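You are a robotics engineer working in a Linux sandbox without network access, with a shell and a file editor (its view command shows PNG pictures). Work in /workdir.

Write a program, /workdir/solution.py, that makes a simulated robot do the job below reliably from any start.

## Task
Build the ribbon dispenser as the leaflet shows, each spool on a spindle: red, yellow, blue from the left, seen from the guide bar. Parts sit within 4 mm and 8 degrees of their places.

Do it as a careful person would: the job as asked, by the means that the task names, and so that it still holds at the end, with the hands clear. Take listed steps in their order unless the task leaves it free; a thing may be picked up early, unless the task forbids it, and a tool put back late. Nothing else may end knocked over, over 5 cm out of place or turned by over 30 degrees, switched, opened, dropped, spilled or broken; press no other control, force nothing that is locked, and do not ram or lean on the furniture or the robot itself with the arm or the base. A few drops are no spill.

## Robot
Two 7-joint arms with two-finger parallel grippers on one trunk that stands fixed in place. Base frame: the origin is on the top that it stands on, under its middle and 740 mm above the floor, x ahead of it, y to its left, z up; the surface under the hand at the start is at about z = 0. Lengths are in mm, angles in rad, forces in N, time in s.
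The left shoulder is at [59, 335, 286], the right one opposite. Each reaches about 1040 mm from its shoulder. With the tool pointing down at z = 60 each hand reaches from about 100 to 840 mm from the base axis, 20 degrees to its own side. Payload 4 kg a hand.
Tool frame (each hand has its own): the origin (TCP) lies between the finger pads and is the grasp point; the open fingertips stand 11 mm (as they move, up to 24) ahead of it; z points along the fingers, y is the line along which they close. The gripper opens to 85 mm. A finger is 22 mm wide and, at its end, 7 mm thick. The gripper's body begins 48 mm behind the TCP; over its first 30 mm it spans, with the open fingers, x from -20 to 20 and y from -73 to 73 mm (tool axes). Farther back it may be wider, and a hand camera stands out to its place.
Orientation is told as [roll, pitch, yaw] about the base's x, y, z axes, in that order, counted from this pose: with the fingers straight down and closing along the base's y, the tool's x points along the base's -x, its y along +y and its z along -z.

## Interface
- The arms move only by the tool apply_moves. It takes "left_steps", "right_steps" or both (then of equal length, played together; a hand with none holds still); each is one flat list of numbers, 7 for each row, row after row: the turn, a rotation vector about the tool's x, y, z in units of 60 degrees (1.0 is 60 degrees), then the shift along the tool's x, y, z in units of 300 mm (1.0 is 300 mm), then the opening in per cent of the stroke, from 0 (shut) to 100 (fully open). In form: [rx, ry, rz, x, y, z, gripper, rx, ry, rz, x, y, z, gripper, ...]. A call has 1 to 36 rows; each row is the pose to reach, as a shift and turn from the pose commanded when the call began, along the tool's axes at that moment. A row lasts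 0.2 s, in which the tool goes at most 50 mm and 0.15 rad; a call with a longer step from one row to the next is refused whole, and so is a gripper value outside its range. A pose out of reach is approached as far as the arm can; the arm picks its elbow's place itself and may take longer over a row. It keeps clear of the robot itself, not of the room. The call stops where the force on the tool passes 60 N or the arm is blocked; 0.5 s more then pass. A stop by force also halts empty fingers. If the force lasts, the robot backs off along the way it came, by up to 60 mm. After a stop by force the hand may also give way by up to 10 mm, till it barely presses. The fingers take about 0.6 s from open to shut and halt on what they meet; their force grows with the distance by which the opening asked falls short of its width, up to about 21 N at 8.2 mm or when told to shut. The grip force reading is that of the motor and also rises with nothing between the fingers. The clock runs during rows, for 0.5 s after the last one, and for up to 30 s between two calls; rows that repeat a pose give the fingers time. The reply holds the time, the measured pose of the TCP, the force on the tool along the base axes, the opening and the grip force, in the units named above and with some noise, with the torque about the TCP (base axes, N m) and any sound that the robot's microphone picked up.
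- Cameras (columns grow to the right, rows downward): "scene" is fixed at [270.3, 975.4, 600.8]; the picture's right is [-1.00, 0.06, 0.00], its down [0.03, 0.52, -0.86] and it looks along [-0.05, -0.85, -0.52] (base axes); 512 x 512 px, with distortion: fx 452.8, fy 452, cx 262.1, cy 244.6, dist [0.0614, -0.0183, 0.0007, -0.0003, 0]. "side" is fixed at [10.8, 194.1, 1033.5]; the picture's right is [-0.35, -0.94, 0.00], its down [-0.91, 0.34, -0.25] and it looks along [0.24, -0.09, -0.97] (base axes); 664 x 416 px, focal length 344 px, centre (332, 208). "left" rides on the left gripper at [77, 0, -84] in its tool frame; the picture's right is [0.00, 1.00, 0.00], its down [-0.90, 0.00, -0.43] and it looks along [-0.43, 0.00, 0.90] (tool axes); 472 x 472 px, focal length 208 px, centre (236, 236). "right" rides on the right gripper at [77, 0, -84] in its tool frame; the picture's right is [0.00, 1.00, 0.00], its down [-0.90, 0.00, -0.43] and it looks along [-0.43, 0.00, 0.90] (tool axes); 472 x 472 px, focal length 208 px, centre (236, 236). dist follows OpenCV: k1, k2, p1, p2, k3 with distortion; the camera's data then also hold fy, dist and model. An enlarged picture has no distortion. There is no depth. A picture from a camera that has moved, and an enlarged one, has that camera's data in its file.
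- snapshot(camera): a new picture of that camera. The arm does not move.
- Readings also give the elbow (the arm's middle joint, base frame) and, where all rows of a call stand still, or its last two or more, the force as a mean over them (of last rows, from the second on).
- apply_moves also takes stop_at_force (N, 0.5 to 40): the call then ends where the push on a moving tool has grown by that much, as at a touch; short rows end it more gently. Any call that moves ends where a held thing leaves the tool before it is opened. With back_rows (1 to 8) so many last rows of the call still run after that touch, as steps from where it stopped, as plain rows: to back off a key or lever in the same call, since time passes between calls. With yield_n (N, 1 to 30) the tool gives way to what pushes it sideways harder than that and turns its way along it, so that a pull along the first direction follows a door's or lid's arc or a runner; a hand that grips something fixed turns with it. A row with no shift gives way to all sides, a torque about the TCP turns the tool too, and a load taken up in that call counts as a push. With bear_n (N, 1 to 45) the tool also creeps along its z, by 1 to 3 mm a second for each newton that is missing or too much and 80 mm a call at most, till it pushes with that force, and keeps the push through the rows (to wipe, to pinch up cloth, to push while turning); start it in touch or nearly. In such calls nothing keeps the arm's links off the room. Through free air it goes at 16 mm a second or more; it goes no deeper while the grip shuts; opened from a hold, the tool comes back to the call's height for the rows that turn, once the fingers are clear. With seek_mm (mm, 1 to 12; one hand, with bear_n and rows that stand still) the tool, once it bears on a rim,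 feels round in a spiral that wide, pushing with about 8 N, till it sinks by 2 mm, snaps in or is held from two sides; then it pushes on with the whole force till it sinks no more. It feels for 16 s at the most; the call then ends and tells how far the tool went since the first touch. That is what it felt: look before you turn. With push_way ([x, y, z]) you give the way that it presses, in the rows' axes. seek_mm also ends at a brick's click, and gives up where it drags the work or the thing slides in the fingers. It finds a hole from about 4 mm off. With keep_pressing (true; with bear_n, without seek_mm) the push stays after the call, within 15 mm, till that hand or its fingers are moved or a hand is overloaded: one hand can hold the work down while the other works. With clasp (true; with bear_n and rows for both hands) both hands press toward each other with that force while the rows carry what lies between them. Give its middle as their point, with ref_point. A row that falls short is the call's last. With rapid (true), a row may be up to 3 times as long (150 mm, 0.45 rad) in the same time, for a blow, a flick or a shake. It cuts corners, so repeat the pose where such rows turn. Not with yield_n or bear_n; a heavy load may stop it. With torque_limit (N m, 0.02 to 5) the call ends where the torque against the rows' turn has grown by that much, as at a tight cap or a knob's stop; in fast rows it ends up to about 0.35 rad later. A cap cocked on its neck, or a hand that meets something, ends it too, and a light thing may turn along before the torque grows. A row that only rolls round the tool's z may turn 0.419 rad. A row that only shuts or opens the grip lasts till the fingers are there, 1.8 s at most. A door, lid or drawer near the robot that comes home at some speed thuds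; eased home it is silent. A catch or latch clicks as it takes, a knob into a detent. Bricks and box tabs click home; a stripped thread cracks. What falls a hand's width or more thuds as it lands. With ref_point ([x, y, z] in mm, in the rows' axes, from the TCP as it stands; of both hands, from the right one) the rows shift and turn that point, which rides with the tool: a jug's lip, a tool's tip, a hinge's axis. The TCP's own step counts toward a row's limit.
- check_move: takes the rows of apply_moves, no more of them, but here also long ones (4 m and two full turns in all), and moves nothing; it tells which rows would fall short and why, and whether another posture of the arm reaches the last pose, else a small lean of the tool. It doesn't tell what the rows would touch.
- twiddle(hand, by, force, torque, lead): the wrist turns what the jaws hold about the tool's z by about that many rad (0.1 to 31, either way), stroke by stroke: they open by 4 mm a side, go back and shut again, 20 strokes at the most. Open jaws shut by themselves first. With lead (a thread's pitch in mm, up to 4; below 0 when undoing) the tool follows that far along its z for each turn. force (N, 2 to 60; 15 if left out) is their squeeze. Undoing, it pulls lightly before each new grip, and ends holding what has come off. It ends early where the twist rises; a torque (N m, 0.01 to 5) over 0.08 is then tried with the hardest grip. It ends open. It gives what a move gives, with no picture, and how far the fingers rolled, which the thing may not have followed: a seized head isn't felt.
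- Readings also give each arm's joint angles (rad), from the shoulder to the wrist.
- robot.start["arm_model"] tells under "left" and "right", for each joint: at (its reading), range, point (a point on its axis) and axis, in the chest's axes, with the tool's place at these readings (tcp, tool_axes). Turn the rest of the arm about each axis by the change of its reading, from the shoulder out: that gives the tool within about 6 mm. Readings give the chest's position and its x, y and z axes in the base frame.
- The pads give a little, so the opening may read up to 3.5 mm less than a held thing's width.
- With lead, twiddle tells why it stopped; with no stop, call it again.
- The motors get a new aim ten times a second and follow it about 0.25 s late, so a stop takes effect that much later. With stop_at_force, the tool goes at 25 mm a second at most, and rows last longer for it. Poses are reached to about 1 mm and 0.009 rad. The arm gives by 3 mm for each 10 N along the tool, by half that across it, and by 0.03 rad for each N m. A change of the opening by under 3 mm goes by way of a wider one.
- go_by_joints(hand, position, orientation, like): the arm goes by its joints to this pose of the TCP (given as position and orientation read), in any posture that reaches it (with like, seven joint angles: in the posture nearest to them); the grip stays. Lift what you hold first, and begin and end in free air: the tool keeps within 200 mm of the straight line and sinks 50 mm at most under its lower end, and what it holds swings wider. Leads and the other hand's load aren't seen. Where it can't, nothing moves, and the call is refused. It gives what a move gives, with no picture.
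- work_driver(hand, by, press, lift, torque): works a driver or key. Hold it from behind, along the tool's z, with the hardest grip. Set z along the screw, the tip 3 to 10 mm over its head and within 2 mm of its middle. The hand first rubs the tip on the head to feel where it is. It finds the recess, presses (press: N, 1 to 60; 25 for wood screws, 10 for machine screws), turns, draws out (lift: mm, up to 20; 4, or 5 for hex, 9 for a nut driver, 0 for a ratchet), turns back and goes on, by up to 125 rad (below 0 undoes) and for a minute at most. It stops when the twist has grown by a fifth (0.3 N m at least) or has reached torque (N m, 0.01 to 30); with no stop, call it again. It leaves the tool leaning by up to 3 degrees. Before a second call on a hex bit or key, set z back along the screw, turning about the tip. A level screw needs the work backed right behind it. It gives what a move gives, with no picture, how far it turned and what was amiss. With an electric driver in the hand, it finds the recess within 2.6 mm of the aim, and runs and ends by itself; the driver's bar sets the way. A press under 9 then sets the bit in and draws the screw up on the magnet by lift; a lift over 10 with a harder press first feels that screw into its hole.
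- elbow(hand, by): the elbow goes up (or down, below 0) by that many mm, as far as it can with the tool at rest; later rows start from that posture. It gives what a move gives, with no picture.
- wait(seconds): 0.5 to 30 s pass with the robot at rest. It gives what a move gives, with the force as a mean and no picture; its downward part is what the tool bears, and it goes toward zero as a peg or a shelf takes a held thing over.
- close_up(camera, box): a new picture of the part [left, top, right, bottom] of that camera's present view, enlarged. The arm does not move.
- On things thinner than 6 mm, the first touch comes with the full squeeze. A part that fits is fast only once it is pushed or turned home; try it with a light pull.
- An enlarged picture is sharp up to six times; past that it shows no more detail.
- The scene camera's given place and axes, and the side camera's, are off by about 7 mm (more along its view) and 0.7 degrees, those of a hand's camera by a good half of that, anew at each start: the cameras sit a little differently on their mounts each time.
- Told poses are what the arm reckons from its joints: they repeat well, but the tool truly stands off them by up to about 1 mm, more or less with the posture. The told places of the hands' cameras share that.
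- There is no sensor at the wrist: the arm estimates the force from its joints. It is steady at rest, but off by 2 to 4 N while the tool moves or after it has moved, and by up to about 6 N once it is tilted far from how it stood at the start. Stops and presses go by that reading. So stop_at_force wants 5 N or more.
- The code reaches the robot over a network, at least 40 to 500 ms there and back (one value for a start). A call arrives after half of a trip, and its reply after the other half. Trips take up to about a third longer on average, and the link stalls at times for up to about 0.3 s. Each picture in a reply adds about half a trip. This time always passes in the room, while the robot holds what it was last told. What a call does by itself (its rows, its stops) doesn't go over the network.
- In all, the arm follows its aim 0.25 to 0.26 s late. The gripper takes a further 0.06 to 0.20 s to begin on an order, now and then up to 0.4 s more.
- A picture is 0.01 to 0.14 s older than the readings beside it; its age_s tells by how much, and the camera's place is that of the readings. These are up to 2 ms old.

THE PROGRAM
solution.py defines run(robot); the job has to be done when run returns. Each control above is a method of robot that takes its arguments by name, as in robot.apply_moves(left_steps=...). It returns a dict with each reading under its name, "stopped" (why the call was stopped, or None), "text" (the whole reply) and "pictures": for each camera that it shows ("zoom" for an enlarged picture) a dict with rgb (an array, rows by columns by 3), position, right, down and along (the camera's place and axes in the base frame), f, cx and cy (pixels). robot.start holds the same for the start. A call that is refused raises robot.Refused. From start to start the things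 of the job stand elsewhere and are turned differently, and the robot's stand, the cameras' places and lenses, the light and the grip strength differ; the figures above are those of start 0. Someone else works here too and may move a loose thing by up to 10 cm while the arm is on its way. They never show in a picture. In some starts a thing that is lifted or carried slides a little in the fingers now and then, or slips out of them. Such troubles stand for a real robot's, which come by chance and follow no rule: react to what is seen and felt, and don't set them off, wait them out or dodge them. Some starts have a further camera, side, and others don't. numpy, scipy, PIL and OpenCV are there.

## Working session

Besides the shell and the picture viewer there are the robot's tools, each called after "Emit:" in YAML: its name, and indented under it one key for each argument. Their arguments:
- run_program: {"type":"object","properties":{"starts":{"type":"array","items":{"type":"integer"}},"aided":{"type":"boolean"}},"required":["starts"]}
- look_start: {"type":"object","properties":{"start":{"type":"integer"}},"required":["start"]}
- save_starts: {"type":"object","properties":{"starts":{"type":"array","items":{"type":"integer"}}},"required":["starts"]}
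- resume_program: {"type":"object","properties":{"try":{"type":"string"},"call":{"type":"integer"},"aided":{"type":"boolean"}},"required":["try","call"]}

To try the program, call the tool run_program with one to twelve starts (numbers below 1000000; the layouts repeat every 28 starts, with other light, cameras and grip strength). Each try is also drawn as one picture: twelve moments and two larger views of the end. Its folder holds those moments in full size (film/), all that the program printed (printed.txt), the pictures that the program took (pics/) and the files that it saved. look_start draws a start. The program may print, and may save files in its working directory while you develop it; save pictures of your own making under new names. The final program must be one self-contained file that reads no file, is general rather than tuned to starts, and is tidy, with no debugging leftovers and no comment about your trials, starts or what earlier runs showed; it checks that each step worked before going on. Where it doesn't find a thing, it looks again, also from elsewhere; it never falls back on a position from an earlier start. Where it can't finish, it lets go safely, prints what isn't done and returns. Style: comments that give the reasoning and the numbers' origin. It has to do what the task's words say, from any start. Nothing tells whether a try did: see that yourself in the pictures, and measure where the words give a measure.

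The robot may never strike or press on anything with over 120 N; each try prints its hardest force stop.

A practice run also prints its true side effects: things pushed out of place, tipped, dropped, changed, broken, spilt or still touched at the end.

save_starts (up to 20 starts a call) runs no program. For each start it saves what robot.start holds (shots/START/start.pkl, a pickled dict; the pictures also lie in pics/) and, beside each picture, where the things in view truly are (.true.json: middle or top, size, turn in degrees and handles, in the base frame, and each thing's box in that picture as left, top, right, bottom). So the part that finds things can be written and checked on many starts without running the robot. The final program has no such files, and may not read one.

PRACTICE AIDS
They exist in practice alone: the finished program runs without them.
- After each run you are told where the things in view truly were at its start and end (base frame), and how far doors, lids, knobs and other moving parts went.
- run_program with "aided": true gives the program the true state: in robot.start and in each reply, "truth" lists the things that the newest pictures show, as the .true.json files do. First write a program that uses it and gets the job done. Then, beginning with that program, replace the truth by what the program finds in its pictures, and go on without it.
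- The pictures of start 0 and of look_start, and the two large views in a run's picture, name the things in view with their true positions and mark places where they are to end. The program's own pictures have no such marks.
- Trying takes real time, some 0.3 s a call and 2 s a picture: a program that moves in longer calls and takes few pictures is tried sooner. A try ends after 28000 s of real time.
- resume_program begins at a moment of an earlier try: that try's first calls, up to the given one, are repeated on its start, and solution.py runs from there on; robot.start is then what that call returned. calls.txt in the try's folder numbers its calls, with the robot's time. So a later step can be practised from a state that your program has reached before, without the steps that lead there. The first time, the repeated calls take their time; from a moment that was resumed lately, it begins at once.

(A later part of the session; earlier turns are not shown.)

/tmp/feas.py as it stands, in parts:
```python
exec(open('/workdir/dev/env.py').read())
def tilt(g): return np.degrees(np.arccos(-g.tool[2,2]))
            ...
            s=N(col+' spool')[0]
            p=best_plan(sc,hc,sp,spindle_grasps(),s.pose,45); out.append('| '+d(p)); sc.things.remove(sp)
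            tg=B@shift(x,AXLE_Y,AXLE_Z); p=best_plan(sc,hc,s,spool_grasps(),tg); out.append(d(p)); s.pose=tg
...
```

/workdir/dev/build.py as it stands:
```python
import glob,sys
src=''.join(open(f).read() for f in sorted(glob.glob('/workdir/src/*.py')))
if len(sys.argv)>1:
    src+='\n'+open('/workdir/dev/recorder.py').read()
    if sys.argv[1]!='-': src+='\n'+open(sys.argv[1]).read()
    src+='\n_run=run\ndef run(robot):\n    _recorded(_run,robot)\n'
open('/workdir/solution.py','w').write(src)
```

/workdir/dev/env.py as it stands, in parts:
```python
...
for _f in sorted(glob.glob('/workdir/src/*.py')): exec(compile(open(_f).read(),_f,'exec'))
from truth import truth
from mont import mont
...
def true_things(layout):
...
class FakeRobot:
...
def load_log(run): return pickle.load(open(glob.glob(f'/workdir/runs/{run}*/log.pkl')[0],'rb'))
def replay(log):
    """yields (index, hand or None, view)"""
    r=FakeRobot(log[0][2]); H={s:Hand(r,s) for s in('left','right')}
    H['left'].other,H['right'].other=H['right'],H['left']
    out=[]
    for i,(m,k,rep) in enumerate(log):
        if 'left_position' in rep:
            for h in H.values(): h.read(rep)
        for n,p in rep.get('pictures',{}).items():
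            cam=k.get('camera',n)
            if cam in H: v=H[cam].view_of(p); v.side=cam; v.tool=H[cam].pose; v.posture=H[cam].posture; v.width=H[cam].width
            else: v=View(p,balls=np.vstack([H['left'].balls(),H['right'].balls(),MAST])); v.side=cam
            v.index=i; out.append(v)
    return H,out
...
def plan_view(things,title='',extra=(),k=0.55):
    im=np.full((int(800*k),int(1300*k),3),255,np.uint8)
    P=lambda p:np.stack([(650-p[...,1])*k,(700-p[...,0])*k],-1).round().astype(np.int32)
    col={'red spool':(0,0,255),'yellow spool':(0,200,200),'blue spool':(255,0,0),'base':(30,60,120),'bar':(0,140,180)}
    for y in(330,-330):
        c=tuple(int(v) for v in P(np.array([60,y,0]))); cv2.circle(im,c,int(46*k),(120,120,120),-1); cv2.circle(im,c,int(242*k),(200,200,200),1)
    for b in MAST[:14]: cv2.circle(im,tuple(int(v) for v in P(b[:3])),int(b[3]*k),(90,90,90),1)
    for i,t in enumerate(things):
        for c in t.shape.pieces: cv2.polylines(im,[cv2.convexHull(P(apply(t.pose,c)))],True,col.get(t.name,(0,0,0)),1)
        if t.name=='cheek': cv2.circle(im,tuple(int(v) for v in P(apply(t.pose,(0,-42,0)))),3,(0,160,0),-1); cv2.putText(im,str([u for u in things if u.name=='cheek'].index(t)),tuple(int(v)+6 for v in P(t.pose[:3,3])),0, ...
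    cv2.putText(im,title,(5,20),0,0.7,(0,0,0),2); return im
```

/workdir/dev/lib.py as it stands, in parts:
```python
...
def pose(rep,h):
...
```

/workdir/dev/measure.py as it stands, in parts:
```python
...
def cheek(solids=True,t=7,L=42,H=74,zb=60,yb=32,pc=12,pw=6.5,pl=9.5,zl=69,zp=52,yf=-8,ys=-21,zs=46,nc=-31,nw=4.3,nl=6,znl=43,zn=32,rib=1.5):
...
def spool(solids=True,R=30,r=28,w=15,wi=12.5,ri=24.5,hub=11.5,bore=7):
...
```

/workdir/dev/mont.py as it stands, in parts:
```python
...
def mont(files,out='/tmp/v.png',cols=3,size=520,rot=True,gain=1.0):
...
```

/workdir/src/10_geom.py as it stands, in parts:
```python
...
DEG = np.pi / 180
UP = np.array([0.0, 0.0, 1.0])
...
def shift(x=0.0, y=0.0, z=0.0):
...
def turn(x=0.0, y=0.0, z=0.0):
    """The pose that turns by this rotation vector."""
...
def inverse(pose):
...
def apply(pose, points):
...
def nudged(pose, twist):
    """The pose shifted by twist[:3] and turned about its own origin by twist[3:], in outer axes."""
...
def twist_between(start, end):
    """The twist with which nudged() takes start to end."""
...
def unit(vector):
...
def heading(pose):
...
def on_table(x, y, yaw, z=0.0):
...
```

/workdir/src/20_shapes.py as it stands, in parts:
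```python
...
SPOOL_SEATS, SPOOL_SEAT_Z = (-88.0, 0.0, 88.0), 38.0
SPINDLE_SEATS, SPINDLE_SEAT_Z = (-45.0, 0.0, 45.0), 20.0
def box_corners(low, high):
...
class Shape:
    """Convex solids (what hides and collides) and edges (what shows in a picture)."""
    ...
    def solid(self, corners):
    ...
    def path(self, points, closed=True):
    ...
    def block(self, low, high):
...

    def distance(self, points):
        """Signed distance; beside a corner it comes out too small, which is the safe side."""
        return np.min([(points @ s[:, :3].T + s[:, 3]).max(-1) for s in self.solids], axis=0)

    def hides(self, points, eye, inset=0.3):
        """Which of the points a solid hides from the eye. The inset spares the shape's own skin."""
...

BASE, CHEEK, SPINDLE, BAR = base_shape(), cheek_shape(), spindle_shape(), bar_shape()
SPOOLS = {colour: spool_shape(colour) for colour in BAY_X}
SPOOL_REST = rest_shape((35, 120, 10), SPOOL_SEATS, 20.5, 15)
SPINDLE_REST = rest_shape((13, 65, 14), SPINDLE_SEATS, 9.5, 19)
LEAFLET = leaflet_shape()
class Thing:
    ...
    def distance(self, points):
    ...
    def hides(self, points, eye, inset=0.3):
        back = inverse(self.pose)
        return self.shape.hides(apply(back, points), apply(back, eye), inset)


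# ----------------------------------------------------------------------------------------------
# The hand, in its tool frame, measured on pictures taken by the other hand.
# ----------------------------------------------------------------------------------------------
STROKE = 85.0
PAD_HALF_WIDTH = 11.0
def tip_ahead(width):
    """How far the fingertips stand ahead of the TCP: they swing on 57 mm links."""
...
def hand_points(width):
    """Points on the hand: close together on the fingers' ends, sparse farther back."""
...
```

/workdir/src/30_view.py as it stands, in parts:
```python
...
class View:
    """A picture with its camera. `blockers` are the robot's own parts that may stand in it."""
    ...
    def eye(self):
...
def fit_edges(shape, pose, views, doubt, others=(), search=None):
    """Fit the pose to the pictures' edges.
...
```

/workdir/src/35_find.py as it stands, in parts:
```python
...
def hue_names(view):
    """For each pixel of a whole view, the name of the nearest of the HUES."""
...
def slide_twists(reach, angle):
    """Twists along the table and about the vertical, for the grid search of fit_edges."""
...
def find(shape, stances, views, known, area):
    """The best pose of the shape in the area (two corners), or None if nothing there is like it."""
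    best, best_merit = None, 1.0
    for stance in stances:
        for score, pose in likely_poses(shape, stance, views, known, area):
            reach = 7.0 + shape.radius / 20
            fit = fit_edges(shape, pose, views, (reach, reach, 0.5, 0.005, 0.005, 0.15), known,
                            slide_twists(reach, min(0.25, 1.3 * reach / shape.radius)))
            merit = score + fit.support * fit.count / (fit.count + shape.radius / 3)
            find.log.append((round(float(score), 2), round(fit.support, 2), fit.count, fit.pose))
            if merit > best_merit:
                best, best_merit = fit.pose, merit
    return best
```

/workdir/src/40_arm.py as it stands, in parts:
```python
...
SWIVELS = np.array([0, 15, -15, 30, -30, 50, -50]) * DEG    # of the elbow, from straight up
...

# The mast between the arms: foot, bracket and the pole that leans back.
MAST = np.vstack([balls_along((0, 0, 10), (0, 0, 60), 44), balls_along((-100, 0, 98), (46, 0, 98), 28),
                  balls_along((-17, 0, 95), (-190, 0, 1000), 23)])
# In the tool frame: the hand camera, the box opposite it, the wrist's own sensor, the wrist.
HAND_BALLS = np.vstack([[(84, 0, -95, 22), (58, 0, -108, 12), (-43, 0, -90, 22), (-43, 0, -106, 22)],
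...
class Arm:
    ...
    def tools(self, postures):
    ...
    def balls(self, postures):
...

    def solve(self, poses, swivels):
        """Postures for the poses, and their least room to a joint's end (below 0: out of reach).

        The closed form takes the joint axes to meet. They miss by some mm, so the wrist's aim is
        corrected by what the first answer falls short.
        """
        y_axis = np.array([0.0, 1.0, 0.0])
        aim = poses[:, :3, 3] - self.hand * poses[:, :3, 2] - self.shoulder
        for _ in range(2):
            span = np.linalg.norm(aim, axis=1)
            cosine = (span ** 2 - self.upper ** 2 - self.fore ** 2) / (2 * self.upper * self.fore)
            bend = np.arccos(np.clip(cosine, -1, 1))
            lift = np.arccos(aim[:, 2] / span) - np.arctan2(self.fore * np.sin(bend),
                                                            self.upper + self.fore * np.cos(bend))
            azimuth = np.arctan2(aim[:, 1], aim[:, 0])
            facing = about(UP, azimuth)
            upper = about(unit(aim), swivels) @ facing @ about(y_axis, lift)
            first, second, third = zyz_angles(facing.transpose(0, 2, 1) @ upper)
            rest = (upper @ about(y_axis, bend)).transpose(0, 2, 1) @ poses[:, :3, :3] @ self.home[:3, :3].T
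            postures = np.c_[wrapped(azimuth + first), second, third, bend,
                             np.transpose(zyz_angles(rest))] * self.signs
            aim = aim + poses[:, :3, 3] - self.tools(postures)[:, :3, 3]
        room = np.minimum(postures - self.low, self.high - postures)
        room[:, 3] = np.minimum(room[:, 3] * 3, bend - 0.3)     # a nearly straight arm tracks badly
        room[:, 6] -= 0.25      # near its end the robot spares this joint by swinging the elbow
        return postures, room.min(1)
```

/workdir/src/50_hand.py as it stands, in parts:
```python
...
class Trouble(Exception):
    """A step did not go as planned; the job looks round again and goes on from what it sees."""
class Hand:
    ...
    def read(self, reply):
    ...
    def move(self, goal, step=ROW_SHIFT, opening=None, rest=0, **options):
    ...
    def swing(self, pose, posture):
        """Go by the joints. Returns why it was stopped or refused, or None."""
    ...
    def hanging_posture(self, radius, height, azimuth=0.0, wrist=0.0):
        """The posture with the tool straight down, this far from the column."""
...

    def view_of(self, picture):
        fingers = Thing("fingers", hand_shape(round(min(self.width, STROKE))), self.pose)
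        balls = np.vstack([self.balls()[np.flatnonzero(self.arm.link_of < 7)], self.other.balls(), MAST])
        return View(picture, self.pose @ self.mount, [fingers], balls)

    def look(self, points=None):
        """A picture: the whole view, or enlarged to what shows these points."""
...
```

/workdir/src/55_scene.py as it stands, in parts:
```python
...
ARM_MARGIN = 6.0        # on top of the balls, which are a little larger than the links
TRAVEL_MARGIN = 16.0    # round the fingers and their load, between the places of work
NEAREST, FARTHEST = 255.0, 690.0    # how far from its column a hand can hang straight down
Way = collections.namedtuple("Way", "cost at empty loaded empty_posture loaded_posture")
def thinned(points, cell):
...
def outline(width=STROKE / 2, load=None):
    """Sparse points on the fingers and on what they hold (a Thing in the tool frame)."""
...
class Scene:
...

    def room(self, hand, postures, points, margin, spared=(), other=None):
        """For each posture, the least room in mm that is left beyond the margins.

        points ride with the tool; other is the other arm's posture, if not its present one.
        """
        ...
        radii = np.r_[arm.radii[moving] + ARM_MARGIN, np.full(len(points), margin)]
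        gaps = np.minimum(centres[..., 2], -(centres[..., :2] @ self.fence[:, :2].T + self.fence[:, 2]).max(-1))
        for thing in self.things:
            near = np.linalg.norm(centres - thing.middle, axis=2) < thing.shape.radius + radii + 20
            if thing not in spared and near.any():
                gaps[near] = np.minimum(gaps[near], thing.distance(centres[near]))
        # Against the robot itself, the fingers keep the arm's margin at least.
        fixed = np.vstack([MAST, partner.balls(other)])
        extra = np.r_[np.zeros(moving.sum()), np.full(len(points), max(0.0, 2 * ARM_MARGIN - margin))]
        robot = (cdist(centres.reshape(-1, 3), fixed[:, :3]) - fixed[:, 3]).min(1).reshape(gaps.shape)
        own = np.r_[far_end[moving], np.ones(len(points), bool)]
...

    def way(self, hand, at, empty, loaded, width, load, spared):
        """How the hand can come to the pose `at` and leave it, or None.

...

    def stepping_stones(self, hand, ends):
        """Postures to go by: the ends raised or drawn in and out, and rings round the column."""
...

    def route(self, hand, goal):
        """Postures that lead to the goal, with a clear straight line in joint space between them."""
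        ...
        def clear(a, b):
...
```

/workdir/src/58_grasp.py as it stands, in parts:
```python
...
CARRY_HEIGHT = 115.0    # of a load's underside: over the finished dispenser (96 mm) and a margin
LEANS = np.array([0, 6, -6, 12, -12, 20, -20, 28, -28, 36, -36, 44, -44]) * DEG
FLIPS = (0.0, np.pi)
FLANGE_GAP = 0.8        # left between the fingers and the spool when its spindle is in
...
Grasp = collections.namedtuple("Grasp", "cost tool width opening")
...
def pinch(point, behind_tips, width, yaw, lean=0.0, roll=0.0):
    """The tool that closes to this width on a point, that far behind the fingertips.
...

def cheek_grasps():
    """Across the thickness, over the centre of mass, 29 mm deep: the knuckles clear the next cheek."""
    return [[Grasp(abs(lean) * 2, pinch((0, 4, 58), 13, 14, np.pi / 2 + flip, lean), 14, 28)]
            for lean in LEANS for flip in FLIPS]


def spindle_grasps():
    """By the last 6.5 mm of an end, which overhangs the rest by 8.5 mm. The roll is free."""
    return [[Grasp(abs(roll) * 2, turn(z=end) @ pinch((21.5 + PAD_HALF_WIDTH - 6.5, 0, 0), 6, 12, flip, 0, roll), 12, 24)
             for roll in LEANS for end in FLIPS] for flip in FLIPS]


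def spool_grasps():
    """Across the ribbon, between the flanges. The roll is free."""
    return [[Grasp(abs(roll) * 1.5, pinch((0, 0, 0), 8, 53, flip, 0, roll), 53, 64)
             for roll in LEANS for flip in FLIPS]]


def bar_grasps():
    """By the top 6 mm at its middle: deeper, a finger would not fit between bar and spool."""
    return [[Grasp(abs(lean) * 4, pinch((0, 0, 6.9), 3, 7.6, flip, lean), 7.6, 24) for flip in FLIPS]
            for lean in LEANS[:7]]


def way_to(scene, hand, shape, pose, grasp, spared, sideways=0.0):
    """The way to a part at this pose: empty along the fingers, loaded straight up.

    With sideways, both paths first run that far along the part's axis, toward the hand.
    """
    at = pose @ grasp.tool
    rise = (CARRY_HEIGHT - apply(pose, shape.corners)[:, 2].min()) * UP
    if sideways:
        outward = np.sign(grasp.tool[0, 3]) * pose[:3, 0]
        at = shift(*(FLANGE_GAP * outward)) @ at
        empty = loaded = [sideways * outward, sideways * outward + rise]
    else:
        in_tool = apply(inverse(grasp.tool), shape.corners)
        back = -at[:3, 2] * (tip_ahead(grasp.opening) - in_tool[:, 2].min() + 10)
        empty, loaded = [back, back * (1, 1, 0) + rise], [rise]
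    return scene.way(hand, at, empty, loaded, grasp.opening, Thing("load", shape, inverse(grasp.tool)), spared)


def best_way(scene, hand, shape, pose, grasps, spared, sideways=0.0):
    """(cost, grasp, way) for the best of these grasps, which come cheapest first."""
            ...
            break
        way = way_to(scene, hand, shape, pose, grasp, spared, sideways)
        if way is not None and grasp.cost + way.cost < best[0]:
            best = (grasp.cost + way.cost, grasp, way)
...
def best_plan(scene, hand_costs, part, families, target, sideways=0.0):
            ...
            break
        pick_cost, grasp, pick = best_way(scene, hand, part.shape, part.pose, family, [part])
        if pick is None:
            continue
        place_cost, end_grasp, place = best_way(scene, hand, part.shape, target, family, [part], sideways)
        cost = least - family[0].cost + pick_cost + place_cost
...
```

View /tmp/v.png

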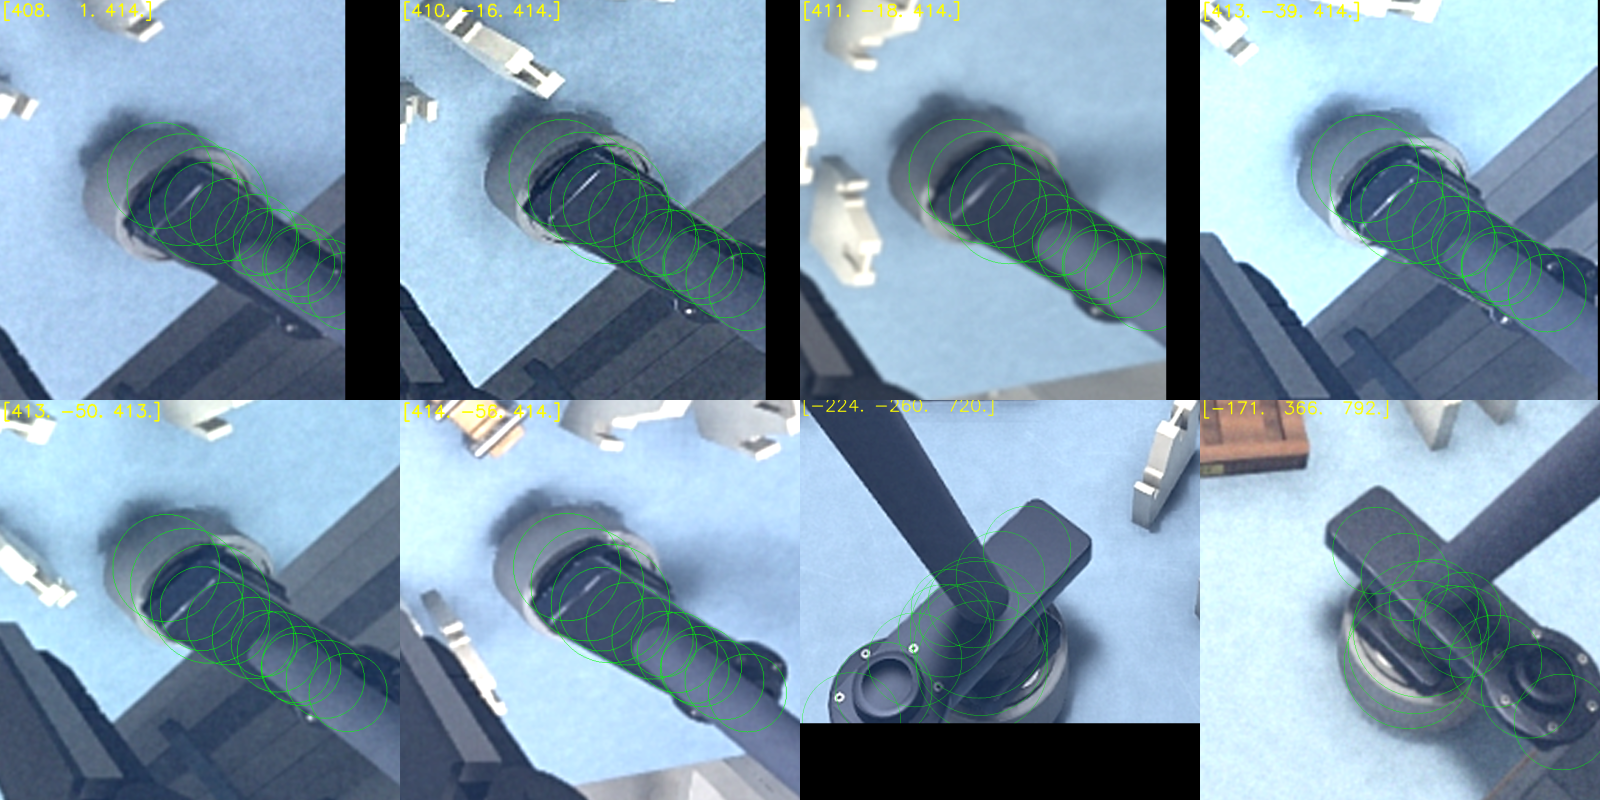

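```bash
cd /workdir && python3 - <<'E'
s=open('src/40_arm.py').read()
a=s.index('# The mast between'); b=s.index('# In the tool frame')
s=s[:a]+s[b:]
open('src/40_arm.py','w').write(s)
s=open('src/20_shapes.py').read()
s=s.replace('''BASE, CHEEK, SPINDLE, BAR =''','''def mast_shape():
    """The trunk's mast between the arms, in the base frame: foot, bracket and leaning pole."""
    shape = Shape()
    angle = np.arange(12) * np.pi / 6
    ring = np.c_[np.cos(angle), np.sin(angle), 0 * angle]
    shape.solid(np.vstack([48 * ring, 48 * ring + 55 * UP, 36 * ring + 88 * UP]))
    shape.block((-140, -26, 82), (67, 26, 116))
    shape.solid(np.vstack([24 * ring + (-17, 0, 95), 24 * ring + (-190, 0, 1000)]))
    return shape


BASE, CHEEK, SPINDLE, BAR =''')
s=s.replace('''        return self.shape.hides(apply(back, points), apply(back, eye), inset)
''','''        return self.shape.hides(apply(back, points), apply(back, eye), inset)


MAST = Thing("mast", mast_shape(), np.eye(4))
''')
open('src/20_shapes.py','w').write(s)
s=open('src/50_hand.py').read()
s=s.replace("self.other.balls(), MAST])","self.other.balls()])").replace("[fingers], balls)","[fingers, MAST], balls)")
open('src/50_hand.py','w').write(s)
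s=open('src/55_scene.py').read()
s=s.replace("fixed = np.vstack([MAST, partner.balls(other)])","fixed = partner.balls(other)").replace("for thing in self.things:\n            near","for thing in [MAST, *self.things]:\n            near")
a=s.index('    def way('); b=s.index('    def stepping_stones')
s=s[:a]+'''    def way(self, hand, at, empty, loaded, width, load, part):
        """How the hand can come to the part at the pose `at` and leave it, or None.

        empty and loaded are the corners of the two paths, as shifts from `at` out to free air.
        The cost grows as the room to obstacles and to the joints' ends gets scarce. The other
        arm is taken to be parked.
        """
        corners = np.array([*empty[::-1], np.zeros(3), *loaded])
        legs = [np.linspace(a, b, int(np.linalg.norm(b - a) / 15) + 2) for a, b in zip(corners, corners[1:])]
        poses = np.tile(at, (sum(map(len, legs)), 1, 1))
        poses[:, :3, 3] += np.vstack(legs)
        turning_point = sum(map(len, legs[:len(empty)]))
        solved, slack = hand.arm.solve(np.tile(poses, (len(SWIVELS), 1, 1)), np.repeat(SWIVELS, len(poses)))
        solved, slack = solved.reshape(len(SWIVELS), -1, 7), slack.reshape(len(SWIVELS), -1).min(1)
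        room = functools.partial(self.room, hand, other=hand.other.park)
        body = thinned(apply(load.pose, load.shape.filling), 6)
        for swivel, postures, spare in zip(SWIVELS, solved, slack):
            if spare < 0.04 or np.abs(np.diff(postures, axis=0)).max() > 0.4:
                continue
            wide = room(postures, np.zeros((0, 3)), 0).min()
            if wide < 0:
                continue
            seats = [thing for thing in self.things if thing.distance(apply(at, body)).min() < 4]
            # No other place of the elbow would help the fingers or the load.
            if (room(postures[:1], outline(width), TRAVEL_MARGIN) < 0
                    or room(postures[-1:], outline(load=load), TRAVEL_MARGIN) < 0
                    or room(postures[turning_point + 1:], body, 3, seats + [part]).min() < 0
                    or room(postures, hand_points(round(width)), 0.5, [part]).min() < 0):
                return None
            cost = abs(swivel) + max(0.0, 1 - wide / 20) + max(0.0, 1 - spare / 0.25)
            return Way(cost, at, empty, loaded, postures[0], postures[-1])
        return None

'''+s[b:]
s=s.replace('''            if thing not in spared and near.any():
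                gaps[near] = np.minimum(gaps[near], thing.distance(centres[near]))
        # Against the robot itself, the fingers keep the arm's margin at least.
        fixed = partner.balls(other)
        extra = np.r_[np.zeros(moving.sum()), np.full(len(points), max(0.0, 2 * ARM_MARGIN - margin))]
''','''            if thing not in spared and near.any():
                gaps[near] = np.minimum(gaps[near], (thing.distance(centres[near]) - extra[near] * (thing is MAST)))
        fixed = partner.balls(other)
''').replace('''        gaps = np.minimum(centres[..., 2]''','''        # From the robot's own parts, the fingers too keep the arm's margin.
        extra = np.tile(np.maximum(ARM_MARGIN - radii, 0), (len(postures), 1))
        gaps = np.minimum(centres[..., 2]''')
open('src/55_scene.py','w').write(s)
s=open('src/58_grasp.py').read()
a=s.index('def cheek_grasps'); b=s.index('def best_way')
s=s[:a]+'''def cheek_grasps():
    """Across the thickness, 29 mm deep, so that the knuckles clear the next cheek. Best is over
    the centre of mass; the back and the slope serve where something stands close."""
    points = ((0.0, (0, 4, 58)), (0.8, (0, 29, 54)), (1.2, (0, -12, 48)))
    return [[Grasp(cost + abs(lean) * 2, pinch(point, 13, 14, np.pi / 2 + flip, lean), 14, 28)]
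            for cost, point in points for lean in LEANS for flip in FLIPS]


def spindle_grasps():
    """By the last 6.5 mm of an end, which overhangs the rest by 8.5 mm. The roll is free."""
    point = (21.5 - 6.5 + PAD_HALF_WIDTH, 0, 0)
    return [[Grasp(abs(roll) * 2, turn(z=end) @ pinch(point, 6, 12, flip, 0, roll), 12, 24)
             for roll in LEANS for end in FLIPS] for flip in FLIPS]


def spool_grasps():
    """Across the ribbon, between the flanges. The roll is free; a lean is the last resort."""
    return [[Grasp(abs(lean) * 4 + abs(roll) * 1.5, pinch((0, 0, 0), 8, 53, flip, lean, roll), 53, 64)
             for roll in LEANS[:13] for flip in FLIPS] for lean in LEANS[[0, 3, 4, 5, 6]]]


def bar_grasps():
    """By the top 6 mm at its middle: deeper, a finger would not fit between bar and spool."""
    return [[Grasp(abs(lean) * 4, pinch((0, 0, 6.9), 3, 7.6, flip, lean), 7.6, 24) for flip in FLIPS]
            for lean in LEANS[:7]]


def way_to(scene, hand, part, pose, grasp, sideways=0.0):
    """The way to the part when it is at this pose: empty along the fingers, loaded straight up.

    With sideways, both paths first run that far along the part's axis, toward the hand.
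    Next to the mast, the load may rise on a slant away from it.
    """
    at, shape = pose @ grasp.tool, part.shape
    rise = (CARRY_HEIGHT - apply(pose, shape.corners)[:, 2].min()) * UP
    if sideways:
        outward = np.sign(grasp.tool[0, 3]) * pose[:3, 0]
        at = shift(*(FLANGE_GAP * outward)) @ at
        empty = loaded = [sideways * outward]
    else:
        depth = tip_ahead(grasp.opening) - apply(inverse(grasp.tool), shape.corners)[:, 2].min()
        empty, loaded = [-at[:3, 2] * min(depth + 10, 50)], [20 * UP]
    load = Thing(part.name, shape, inverse(grasp.tool))
    for slant in (0, 50)[:1 + (np.hypot(*pose[:2, 3]) < 170)]:
        top = rise + slant * unit(pose[:3, 3] * (1, 1, 0) + (40, 0, 0))
        paths = ([*path, path[-1] * (1, 1, 0) + top] for path in (empty, loaded))
        way = scene.way(hand, at, *paths, grasp.opening, load, part)
        if way is not None:
            return way
    return None


'''+s[b:]
s=s.replace("44, -44]) * DEG","44, -44, 54, -54]) * DEG")
s=s.replace("def best_way(scene, hand, shape, pose, grasps, spared, sideways=0.0)","def best_way(scene, hand, part, pose, grasps, sideways=0.0)").replace("way_to(scene, hand, shape, pose, grasp, spared, sideways)\n        if","way_to(scene, hand, part, pose, grasp, sideways)\n        if")
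s=s.replace("best_way(scene, hand, part.shape, part.pose, family, [part])","best_way(scene, hand, part, part.pose, family)").replace("best_way(scene, hand, part.shape, target, family, [part], sideways)","best_way(scene, hand, part, target, family, sideways)")
open('src/58_grasp.py','w').write(s)
s=open('dev/env.py').read()
s=s.replace("H['right'].balls(),MAST]))","H['right'].balls()]),blockers=[MAST])").replace("    for b in MAST[:14]: cv2.circle(im,tuple(int(v) for v in P(b[:3])),int(b[3]*k),(90,90,90),1)\n","    things=[MAST]+list(things)\n")
open('dev/env.py','w').write(s)
s=open('/tmp/feas.py').read()
s=s.replace("s.pose,45)","s.pose,42)")
open('/tmp/feas.py','w').write(s)
E
export OMP_NUM_THREADS=1; python3 /tmp/feas.py 2 3 5 0 > /tmp/a.txt 2>&1 & OMP_NUM_THREADS=1 python3 /tmp/feas.py 14 17 19 20 >/tmp/b.txt 2>&1; wait; cat /tmp/a.txt /tmp/b.txt | sed 's/0\/0//g'
```

```text
2 14s R20/20(1.8) R20/20(1.4) R6/6(0.6) R(0.0) | L(0.6) L(0.9) | R(0.0) L(0.0) | ---- L(0.0) | L(0.0)
2 15s R(0.0) R6/6(0.7) R20/20(1.4) R20/20(2.0) | L(0.6) L(0.9) | R(0.0) L(0.0) | ---- L(0.0) | L(0.0)
3 5s L(0.0) R(0.2) ---- R(0.2) | L(0.0) L(0.0) | L(0.0) L(0.0) | L(0.0) L(0.0) | L(0.0)
3 6s L(0.0) R(0.0) ---- R(0.7) | L(0.0) L(0.0) | L(0.0) L(0.0) | L(0.0) L(0.0) | L(0.0)
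5 11s R(0.0) R(0.0) L12/12(2.8) L12/12(1.9) | L6/0(0.2) L0/20(0.5) | L(0.0) L0/20(0.5) | L(0.0) L0/20(0.5) | ----
5 10s R(0.0) R(0.7) R6/6(1.6) R20/20(1.6) | L6/0(0.2) L0/20(0.7) | L(0.0) L0/28(0.7) | L(0.0) L0/20(0.5) | R(0.0)
0 4s L6/6(0.8) L(0.0) L28/28(2.3) L(0.0) | L(0.0) L(0.0) | L(0.0) L(0.0) | L(0.0) L(0.0) | L(0.0)
0 3s R6/6(0.4) L(0.0) R6/6(0.8) L(0.1) | L(0.0) L(0.0) | L(0.0) L(0.0) | L(0.0) L(0.0) | L(0.0)
14 8s L(0.0) R(0.0) R(0.3) R(0.7) | L0/20(0.7) L17/12(2.2) | L0/6(0.2) L6/12(0.5) | L0/44(1.5) L36/20(2.6) | R(0.1)
14 10s R(1.0) R(0.3) R(0.0) L(0.0) | L0/20(0.7) L17/23(2.7) | L0/6(0.2) L6/20(0.7) | L0/44(1.5) L36/12(2.3) | R(0.1)
17 20s R44/44(4.4) R(0.0) R6/6(2.2) L(0.0) | L(0.0) L0/44(1.2) | L(0.0) L0/36(0.9) | L0/6(0.2) L6/0(0.6) | R(0.0)
17 15s L(0.0) R(0.2) R6/6(2.0) R28/28(3.7) | L(0.0) L0/12(0.3) | L(0.0) L0/28(0.9) | L0/6(0.2) L6/44(1.4) | R(0.0)
19 7s L(0.0) L(0.0) R(0.0) L6/6(1.1) | R(0.0) R(0.0) | L(0.0) L(0.0) | R0/6(0.3) R2(0.5) | L(0.3)
19 6s R(0.0) R(0.0) L(0.0) L(0.0) | R(0.0) R(0.0) | L(0.0) R(0.0) | R0/6(0.3) R2(0.5) | L(0.0)
20 10s L(0.0) R(0.0) R(0.0) R28/28(2.1) | L(0.0) L6/12(0.5) | L(0.0) L0/28(0.7) | L0/12(0.4) L28/36(1.8) | R(0.0)
20 10s R28/28(2.0) R(0.0) R(0.0) L(0.0) | L(0.0) L6/36(1.1) | L(0.0) L0/28(0.7) | L0/12(0.4) L28/6(0.9) | R(0.2)
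```

```bash
cd /workdir && python3 - <<'E'
s=open('src/50_hand.py').read()
s=s.replace('''        return View(picture, self.pose @ self.mount, [fingers, MAST], balls)
''','''        view = View(picture, self.pose @ self.mount, [fingers, MAST], balls)
        view.hand, view.tool = self, self.pose
        return view
''')
s+='''
    def calibrate(self, views, thing):
        """Find how the camera truly sits on the hand, from its pictures of one thing on the table.

        With the right mount, pictures from all sides agree on where the thing is.
        Returns the thing's pose, or None if too few pictures show it well.
        """
        sightings = []
        for view in views:
            fit = fit_edges(thing.shape, thing.pose, [view], (15, 15, 8, 0.04, 0.04, 0.08),
                            search=slide_twists(14, 0.06))
            fit = fit_edges(thing.shape, fit.pose, [view], (8, 8, 8, 0.04, 0.04, 0.04))
            if fit.support > 0.6:
                wander = np.diag([0.2, 0.2, 0.2, 0.001, 0.001, 0.001]) ** 2     # of the arm's own reading
                weights = np.linalg.cholesky(np.linalg.inv(fit.variance + wander)).T
                sightings.append((view.tool, inverse(view.camera) @ fit.pose, weights))
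        if len(sightings) < 3:
            return None

        def unpack(numbers):
            return (self.mount @ nudged(np.eye(4), numbers[:6]),
                    on_table(*numbers[6:], thing.pose[2, 3].round()))

        def misfit(numbers):
            mount, pose = unpack(numbers)
            return np.concatenate([numbers[:6] / (4, 4, 4, 0.008, 0.008, 0.008)] + [    # the stated play
                weights @ twist_between(pose, tool @ mount @ seen) for tool, seen, weights in sightings])

        guess = np.r_[np.zeros(6), thing.pose[:2, 3], heading(thing.pose)]
        solved = least_squares(misfit, guess, loss="soft_l1", x_scale="jac")
        note("calibrate", self.side, len(sightings), solved.x[:3], solved.x[3:6] * 1e3, np.abs(solved.fun).max())
        self.mount, pose = unpack(solved.x)
        return pose
'''
open('src/50_hand.py','w').write(s)
s=open('src/35_find.py').read()
s=s.replace("            find.log.append((round(float(score), 2), round(fit.support, 2), fit.count, fit.pose))\n","            note_find(score, fit)\n")
s=s.replace('''            reach = 7.0 + shape.radius / 20
''','''            if shape is LEAFLET and pose[:2, 1] @ pose[:2, 3] < 0:      # it faces the robot
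                continue
            reach = 7.0 + shape.radius / 20
''')
open('src/35_find.py','w').write(s)
E
cat > src/05_dev.py <<'E'
NOTES=[]; FINDS=[]; VERBOSE=[False]
def note(*a):
    import numpy as np
    f=lambda x: np.array2string(np.asarray(x,float),precision=2,suppress_small=True,max_line_width=200) if isinstance(x,(np.ndarray,float,np.floating)) else str(x)
    line=' '.join(f(x) for x in a)
    try: line='[%d] '%len(_REC[0].log)+line
    except Exception: pass
    NOTES.append(line)
    if VERBOSE[0]: print(line)
def note_find(score,fit): FINDS.append((round(float(score),2),round(float(fit.support),2),fit.count,fit.pose))
E
cat > dev/recorder.py <<'E'
import pickle as _pickle, time as _time, traceback as _tb
class _Rec:
    def __init__(s,robot): s._r=robot; s.start=robot.start; s.Refused=robot.Refused; s.log=[('start',{},robot.start)]
    def __getattr__(s,name):
        def call(**kw):
            try: rep=getattr(s._r,name)(**kw)
            except s._r.Refused as e:
                s.log.append((name,kw,{'refused':str(e)})); raise
            s.log.append((name,kw,rep)); return rep
        return call
_REC=[None]; _JOB=[None]
def _recorded(f,robot):
    r=_Rec(robot); _REC[0]=r; t=_time.time()
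    try: f(r)
    except Exception: NOTES.append(_tb.format_exc()); print(_tb.format_exc()[-700:])
    finally:
        _pickle.dump(r.log,open('log.pkl','wb')); open('notes.txt','w').write('\n'.join(NOTES)+'\n')
        j=_JOB[0]
        if j: _pickle.dump(dict(mounts={h.side:h.mount for h in j.hands},parks={h.side:h.park for h in j.hands},fence=j.scene.fence,things=[(t.name,t.pose) for t in j.scene.things]),open('state.pkl','wb'))
        print('real s',round(_time.time()-t),'cpu',round(_time.process_time()))
E
cat > src/60_work.py <<'E'

# ----------------------------------------------------------------------------------------------
# Getting about, and knowing where things are.
# ----------------------------------------------------------------------------------------------

WRIST_TURNS = (-2.1, 0.0, 2.1)      # three views all round, clear of the last joint's ends
TABLE = ((-160.0, -760.0), (800.0, 760.0))      # as far as the hands reach
ROOM = ((-300.0, -1000.0), (1100.0, 1000.0))
ON_TABLE = (4, 4, 0.3, 0.002, 0.002, 0.06)      # doubts about a thing that stands on the table
GOOD_SUPPORT = 0.6

# What is on the table at the start: name, shape, how many, and the height of its origin.
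STOCK = [*((f"{colour} spool", shape, 1, SPOOL_SEAT_Z) for colour, shape in SPOOLS.items()),
         ("spool rest", SPOOL_REST, 1, 0), ("spindle rest", SPINDLE_REST, 1, 0),
         ("bar", BAR, 1, 10), ("cheek", CHEEK, 4, 0)]


class Workplace:
    def __init__(self, robot):
        self.hands = left, right = Hand(robot, "left"), Hand(robot, "right")
        left.other, right.other = right, left
        self.scene, self.views = Scene(), []
        _JOB[0] = self  #dev

    def named(self, name):
        return [thing for thing in self.scene.things if thing.name == name]

    def others(self, *things):
        return [other for other in self.scene.things if other not in things]

    def travel(self, hand, posture):
        for leg in self.scene.route(hand, posture):
            why = hand.swing(hand.arm.tools(leg[None])[0], leg)
            note("leg", hand.side, leg, np.abs(hand.posture - leg).max(), why)
            if why:
                raise Trouble(f"the {hand.side} arm did not get through ({why})")

    def go(self, hand, posture):
        """Only one hand works at a time; the other waits high beside its column."""
        if np.abs(hand.other.posture - hand.other.park)[:6].max() > 0.2:
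            self.travel(hand.other, np.r_[hand.other.park[:6], hand.other.posture[6].clip(-2.1, 2.1)])
        self.travel(hand, posture)

    def look_round(self, hand, close=None):
        """Whole views with the wrist turned all round; and enlarged ones of `close`, if given."""
        whole, enlarged = [], []
        for wrist in WRIST_TURNS[::-1 if hand.posture[6] > 0 else 1]:
            hand.move(hand.aim @ turn(z=wrist - hand.posture[6]), rest=2)
            whole.append(hand.look())
            if close is not None:
                enlarged.append(hand.look(close.bounds(15)))
        self.views += whole
        return whole, enlarged

    def viewpoint(self, hand, point, height):
        """The posture nearest over the point in which the hand can look round, or None."""
        offsets = np.mgrid[-240:241:40, -240:241:40].reshape(2, -1).T
        for offset in sorted(offsets, key=np.linalg.norm):
            away = point[:2] + offset - hand.arm.shoulder[:2]
            if NEAREST < np.linalg.norm(away) < FARTHEST:
                posture = hand.hanging_posture(np.linalg.norm(away), height, np.arctan2(away[1], away[0]))
                sweep = np.array([np.r_[posture[:6], wrist] for wrist in np.linspace(-2.1, 2.1, 9)])
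                if (hand.arm.within(posture) and self.scene.room(
                        hand, sweep, outline(STROKE), 25, other=hand.other.park).min() > 10):
                    return np.r_[posture[:6], np.copysign(2.1, hand.posture[6])]
        return None

    def add(self, name, shape, height, area=TABLE):
        pose = find(shape, [shift(z=height)], self.views, self.scene.things, area)
        note("find", name, None if pose is None else np.r_[pose[:2, 3], heading(pose) / DEG],
             sorted([f[:3] for f in FINDS], key=lambda f: -f[0] - f[1])[:3]); FINDS.clear()
        if pose is not None:
            self.scene.things.append(Thing(name, shape, pose))
        return pose is not None

    def choose_parks(self):
        """Each hand waits as far to its own side as the walls let it."""
        for hand in self.hands:
            outward = np.sign(hand.arm.shoulder[1])
            for degrees in (90, 70, 50, 30, 10, -10, -30, -50):
                hand.park = hand.hanging_posture(230, 520, outward * degrees * DEG)
                sweep = np.array([np.r_[hand.park[:6], wrist] for wrist in np.linspace(-2.1, 2.1, 7)])
                if self.scene.room(hand, sweep, outline(STROKE), 20, other=np.zeros(7)).min() > 5:
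                    break
            note("park", hand.side, degrees)

    def survey(self):
        # Nothing is known yet, so the hands first only rise and turn where they are.
        for hand in self.hands:
            hand.move(shift(z=max(0.0, 330 - hand.aim[2, 3])) @ hand.aim, opening=STROKE)
            self.look_round(hand)
        if not (self.add("leaflet", LEAFLET, 0, ROOM) and self.add("base", BASE, 0)):
            raise Trouble("the leaflet and the base are not both in sight")
        self.scene.fence_in(self.views, self.hands)
        self.choose_parks()
        base = self.named("base")[0]
        for hand in self.hands:
            posture = self.viewpoint(hand, base.middle, 220)
            if posture is None:
                continue
            self.go(hand, posture)
            _, enlarged = self.look_round(hand, base)
            pose = hand.calibrate([view for view in self.views if view.hand is hand] + enlarged, base)
            base.pose = base.pose if pose is None else pose
            note("base", base.pose[:3, 3], heading(base.pose) / DEG)
        for view in self.views:
            view.camera = view.tool @ view.hand.mount
        self.scene.fence_in(self.views, self.hands)
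        for name, shape, count, height in STOCK:
            for _ in range(count):
                self.add(name, shape, height)
        for rest in self.named("spindle rest"):
            self.scene.things += [Thing("spindle", SPINDLE, rest.pose @ shift(0, seat, SPINDLE_SEAT_Z))
                                  for seat in SPINDLE_SEATS]

    def measure(self, hand, thing, doubt=ON_TABLE, reach=5.0, view=None):
        """Fit the thing to a close picture. Returns whether it is there."""
        view = hand.look(thing.bounds(reach)) if view is None else view
        fit = fit_edges(thing.shape, thing.pose, [view], doubt, self.others(thing) + hand.held(),
                        slide_twists(reach, min(0.15, reach / thing.shape.radius)))
        note("measure", thing.name, round(fit.support, 2), fit.count, twist_between(thing.pose, fit.pose) * (1, 1, 1, 1e3, 1e3, 1e3))
        if fit.support < GOOD_SUPPORT or fit.count < 25:
            return False
        thing.pose = fit.pose
        return True
E
python3 - <<'E'
s=open('/workdir/src/20_shapes.py').read()
s=s.replace('''    def distance(self, points):
        return self.shape.distance(apply(inverse(self.pose), points))
''','''    def bounds(self, spare=0.0):
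        """The corners of a box round it."""
        corners = self.shape.corners
        return apply(self.pose, box_corners(corners.min(0) - spare, corners.max(0) + spare))

    def distance(self, points):
        return self.shape.distance(apply(inverse(self.pose), points))
''')
open('/workdir/src/20_shapes.py','w').write(s)
s=open('/workdir/src/40_arm.py').read()
s=s.replace('''    def solve(self''','''    def within(self, posture):
        return bool(np.all((posture > self.low + 0.02) & (posture < self.high - 0.02)))

    def solve(self''')
open('/workdir/src/40_arm.py','w').write(s)
s=open('/workdir/src/50_hand.py').read()
s=s.replace('''    def view_of(self''','''    def held(self):
        """The load where it is now: a list of one Thing, or of none."""
        return [] if self.load is None else [Thing(self.load.name, self.load.shape, self.pose @ self.load.pose)]

    def view_of(self''')
open('/workdir/src/50_hand.py','w').write(s)
s=open('/workdir/src/55_scene.py').read()
s=s.replace('''    def room(self''','''    def fence_in(self, views, hands):
        """Where the table shows no wall stands, so the arms stay within the outline of what showed."""
        points = [hand.arm.shoulder[:2] + (x, y) for hand in hands for x in (-100, 100) for y in (-100, 100)]
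        points += [corner[:2] for thing in self.things for corner in thing.bounds()]
        for view in views:
            table = (hue_names(view) == "table") & ~view.blocked
            table &= view.rgb[..., 1] > 0.7 * np.median(view.rgb[..., 1][table])   # dark grey is bluish too
            rows, columns = np.nonzero(cv2.erode(table.astype(np.uint8), np.ones((7, 7), np.uint8))[::4, ::4])
            rays = np.c_[(4 * np.c_[columns, rows] - view.centre) / view.f, np.ones(len(rows))] @ view.camera[:3, :3].T
            rays = rays[rays[:, 2] < -0.3]
            points += list(view.eye[:2] - rays[:, :2] * view.eye[2] / rays[:, 2:])
        self.fence = ConvexHull(points).equations

    def room(self''')
open('/workdir/src/55_scene.py','w').write(s)
s=open('/workdir/dev/env.py').read()
s=s.replace("from truth import truth","_JOB=[None]; VERBOSE[0]=True\nfrom truth import truth")
open('/workdir/dev/env.py','w').write(s)
E
cat > /tmp/t.py <<'E'
def run(robot):
    w=Workplace(robot); w.survey()
    # extra calibration data and mast pictures
    h=w.hands[1]; base=w.named('base')[0]
    for pt,z in ((base.middle+(60,60,0),140),(np.array([170,-30,0]),200)):
        w.go(h,w.viewpoint(h,pt,z))
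        w.look_round(h,base if z==140 else Thing('m',CHEEK,shift(20,0,40)@turn(z=1.57)))
    for n in ('spool rest','spindle rest','bar'):
        t=w.named(n)[0]; h=w.hands[0]
        w.go(h,w.viewpoint(h,t.middle,170)); w.look_round(h,t)
E
python3 dev/build.py /tmp/t.py && python3 - <<'E'
exec(open('/workdir/dev/env.py').read())
ims=[]
for k in (200,203,206,209):
    H,views=replay(load_log(f'009_start{k}')); views=[v for v in views if v.side in H][2:]
    sc=Scene(); T=true_things(k); sc.things=[t for t in T if t.name in('leaflet','base')]; sc.fence_in(views,H.values())
    im=plan_view(T,str(k)); Y,X=np.mgrid[:im.shape[0],:im.shape[1]]; P=np.stack([700-Y/.55,650-X/.55],-1)
    im[(P@sc.fence[:,:2].T+sc.fence[:,2]).max(-1)>0]//=2; ims.append(im)
    w=Workplace(FakeRobot(load_log(f'009_start{k}')[0][2])); w.scene=sc; w.choose_parks()
    for h in w.hands:
        t0=time.time(); q=w.viewpoint(h,w.named('base')[0].middle,220); print(q,len(sc.route(h,q)),len(sc.route(h,h.park)),round(time.time()-t0,1))
mont(ims,cols=2,size=600,rot=False)
E
```

```text
park left 90
park right -10
[ 0.31  0.03  0.    2.14  0.    0.97 -2.1 ] 1 1 0.0
[ 1.27  0.77 -0.    0.99 -0.    1.38  2.1 ] 1 1 0.0
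park left -50
park right 50
[1.04 0.28 0.   1.82 0.   1.04 2.1 ] 1 1 0.1
[ 1.03  0.26 -0.    1.85 -0.    1.03 -2.1 ] 1 1 0.1
park left 90
park right -10
[ 0.88 -0.    0.    2.17 -0.    0.97 -2.1 ] 2 1 0.2
[ 1.32  0.55 -0.    1.39 -0.    1.2   2.1 ] 1 1 0.0
park left 90
park right -50
[ 0.74  0.04  0.    2.13 -0.    0.97 -2.1 ] 1 1 0.0
[ 1.16  0.56 -0.    1.38  0.    1.2   2.1 ] 1 1 0.0
```

View /tmp/v.png

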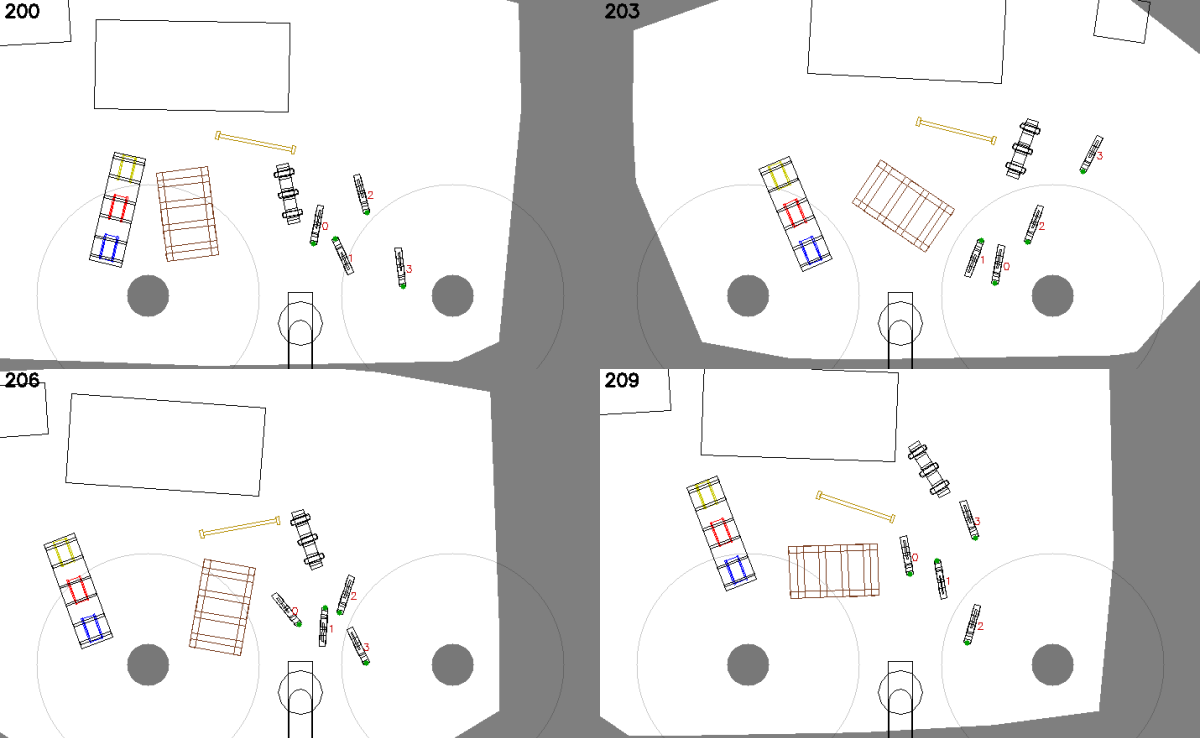

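```bash
cd /workdir && python3 - <<'E'
s=open('src/60_work.py').read()
a=s.index('    def choose_parks'); b=s.index('    def survey')
s=s[:a]+'''    def choose_parks(self):
        """Each hand waits 650 mm up, over the other's wrist, and to its own side if no wall is there."""
        for hand in self.hands:
            outward = np.sign(hand.arm.shoulder[1]) * hand.arm.signs[0]
            for degrees in (45, 25, 0, 70, -20, -40):
                hand.park = np.array([outward * degrees * DEG, -0.1, 0, 0.82, 0, 1.95, 0])
                sweep = np.array([np.r_[hand.park[:6], wrist] for wrist in np.linspace(-2.1, 2.1, 7)])
                if self.scene.room(hand, sweep, outline(STROKE), 20, other=np.zeros(7)).min() > 0:
                    break
            note("park", hand.side, degrees)

'''+s[b:]
open('src/60_work.py','w').write(s)
s=open('src/55_scene.py').read()
s=s.replace("for x in (-100, 100) for y in (-100, 100)]","for x in (-130, 130) for y in (-100, 100)]")
open('src/55_scene.py','w').write(s)
E
python3 dev/build.py /tmp/t.py
```

```text
(no output)
```

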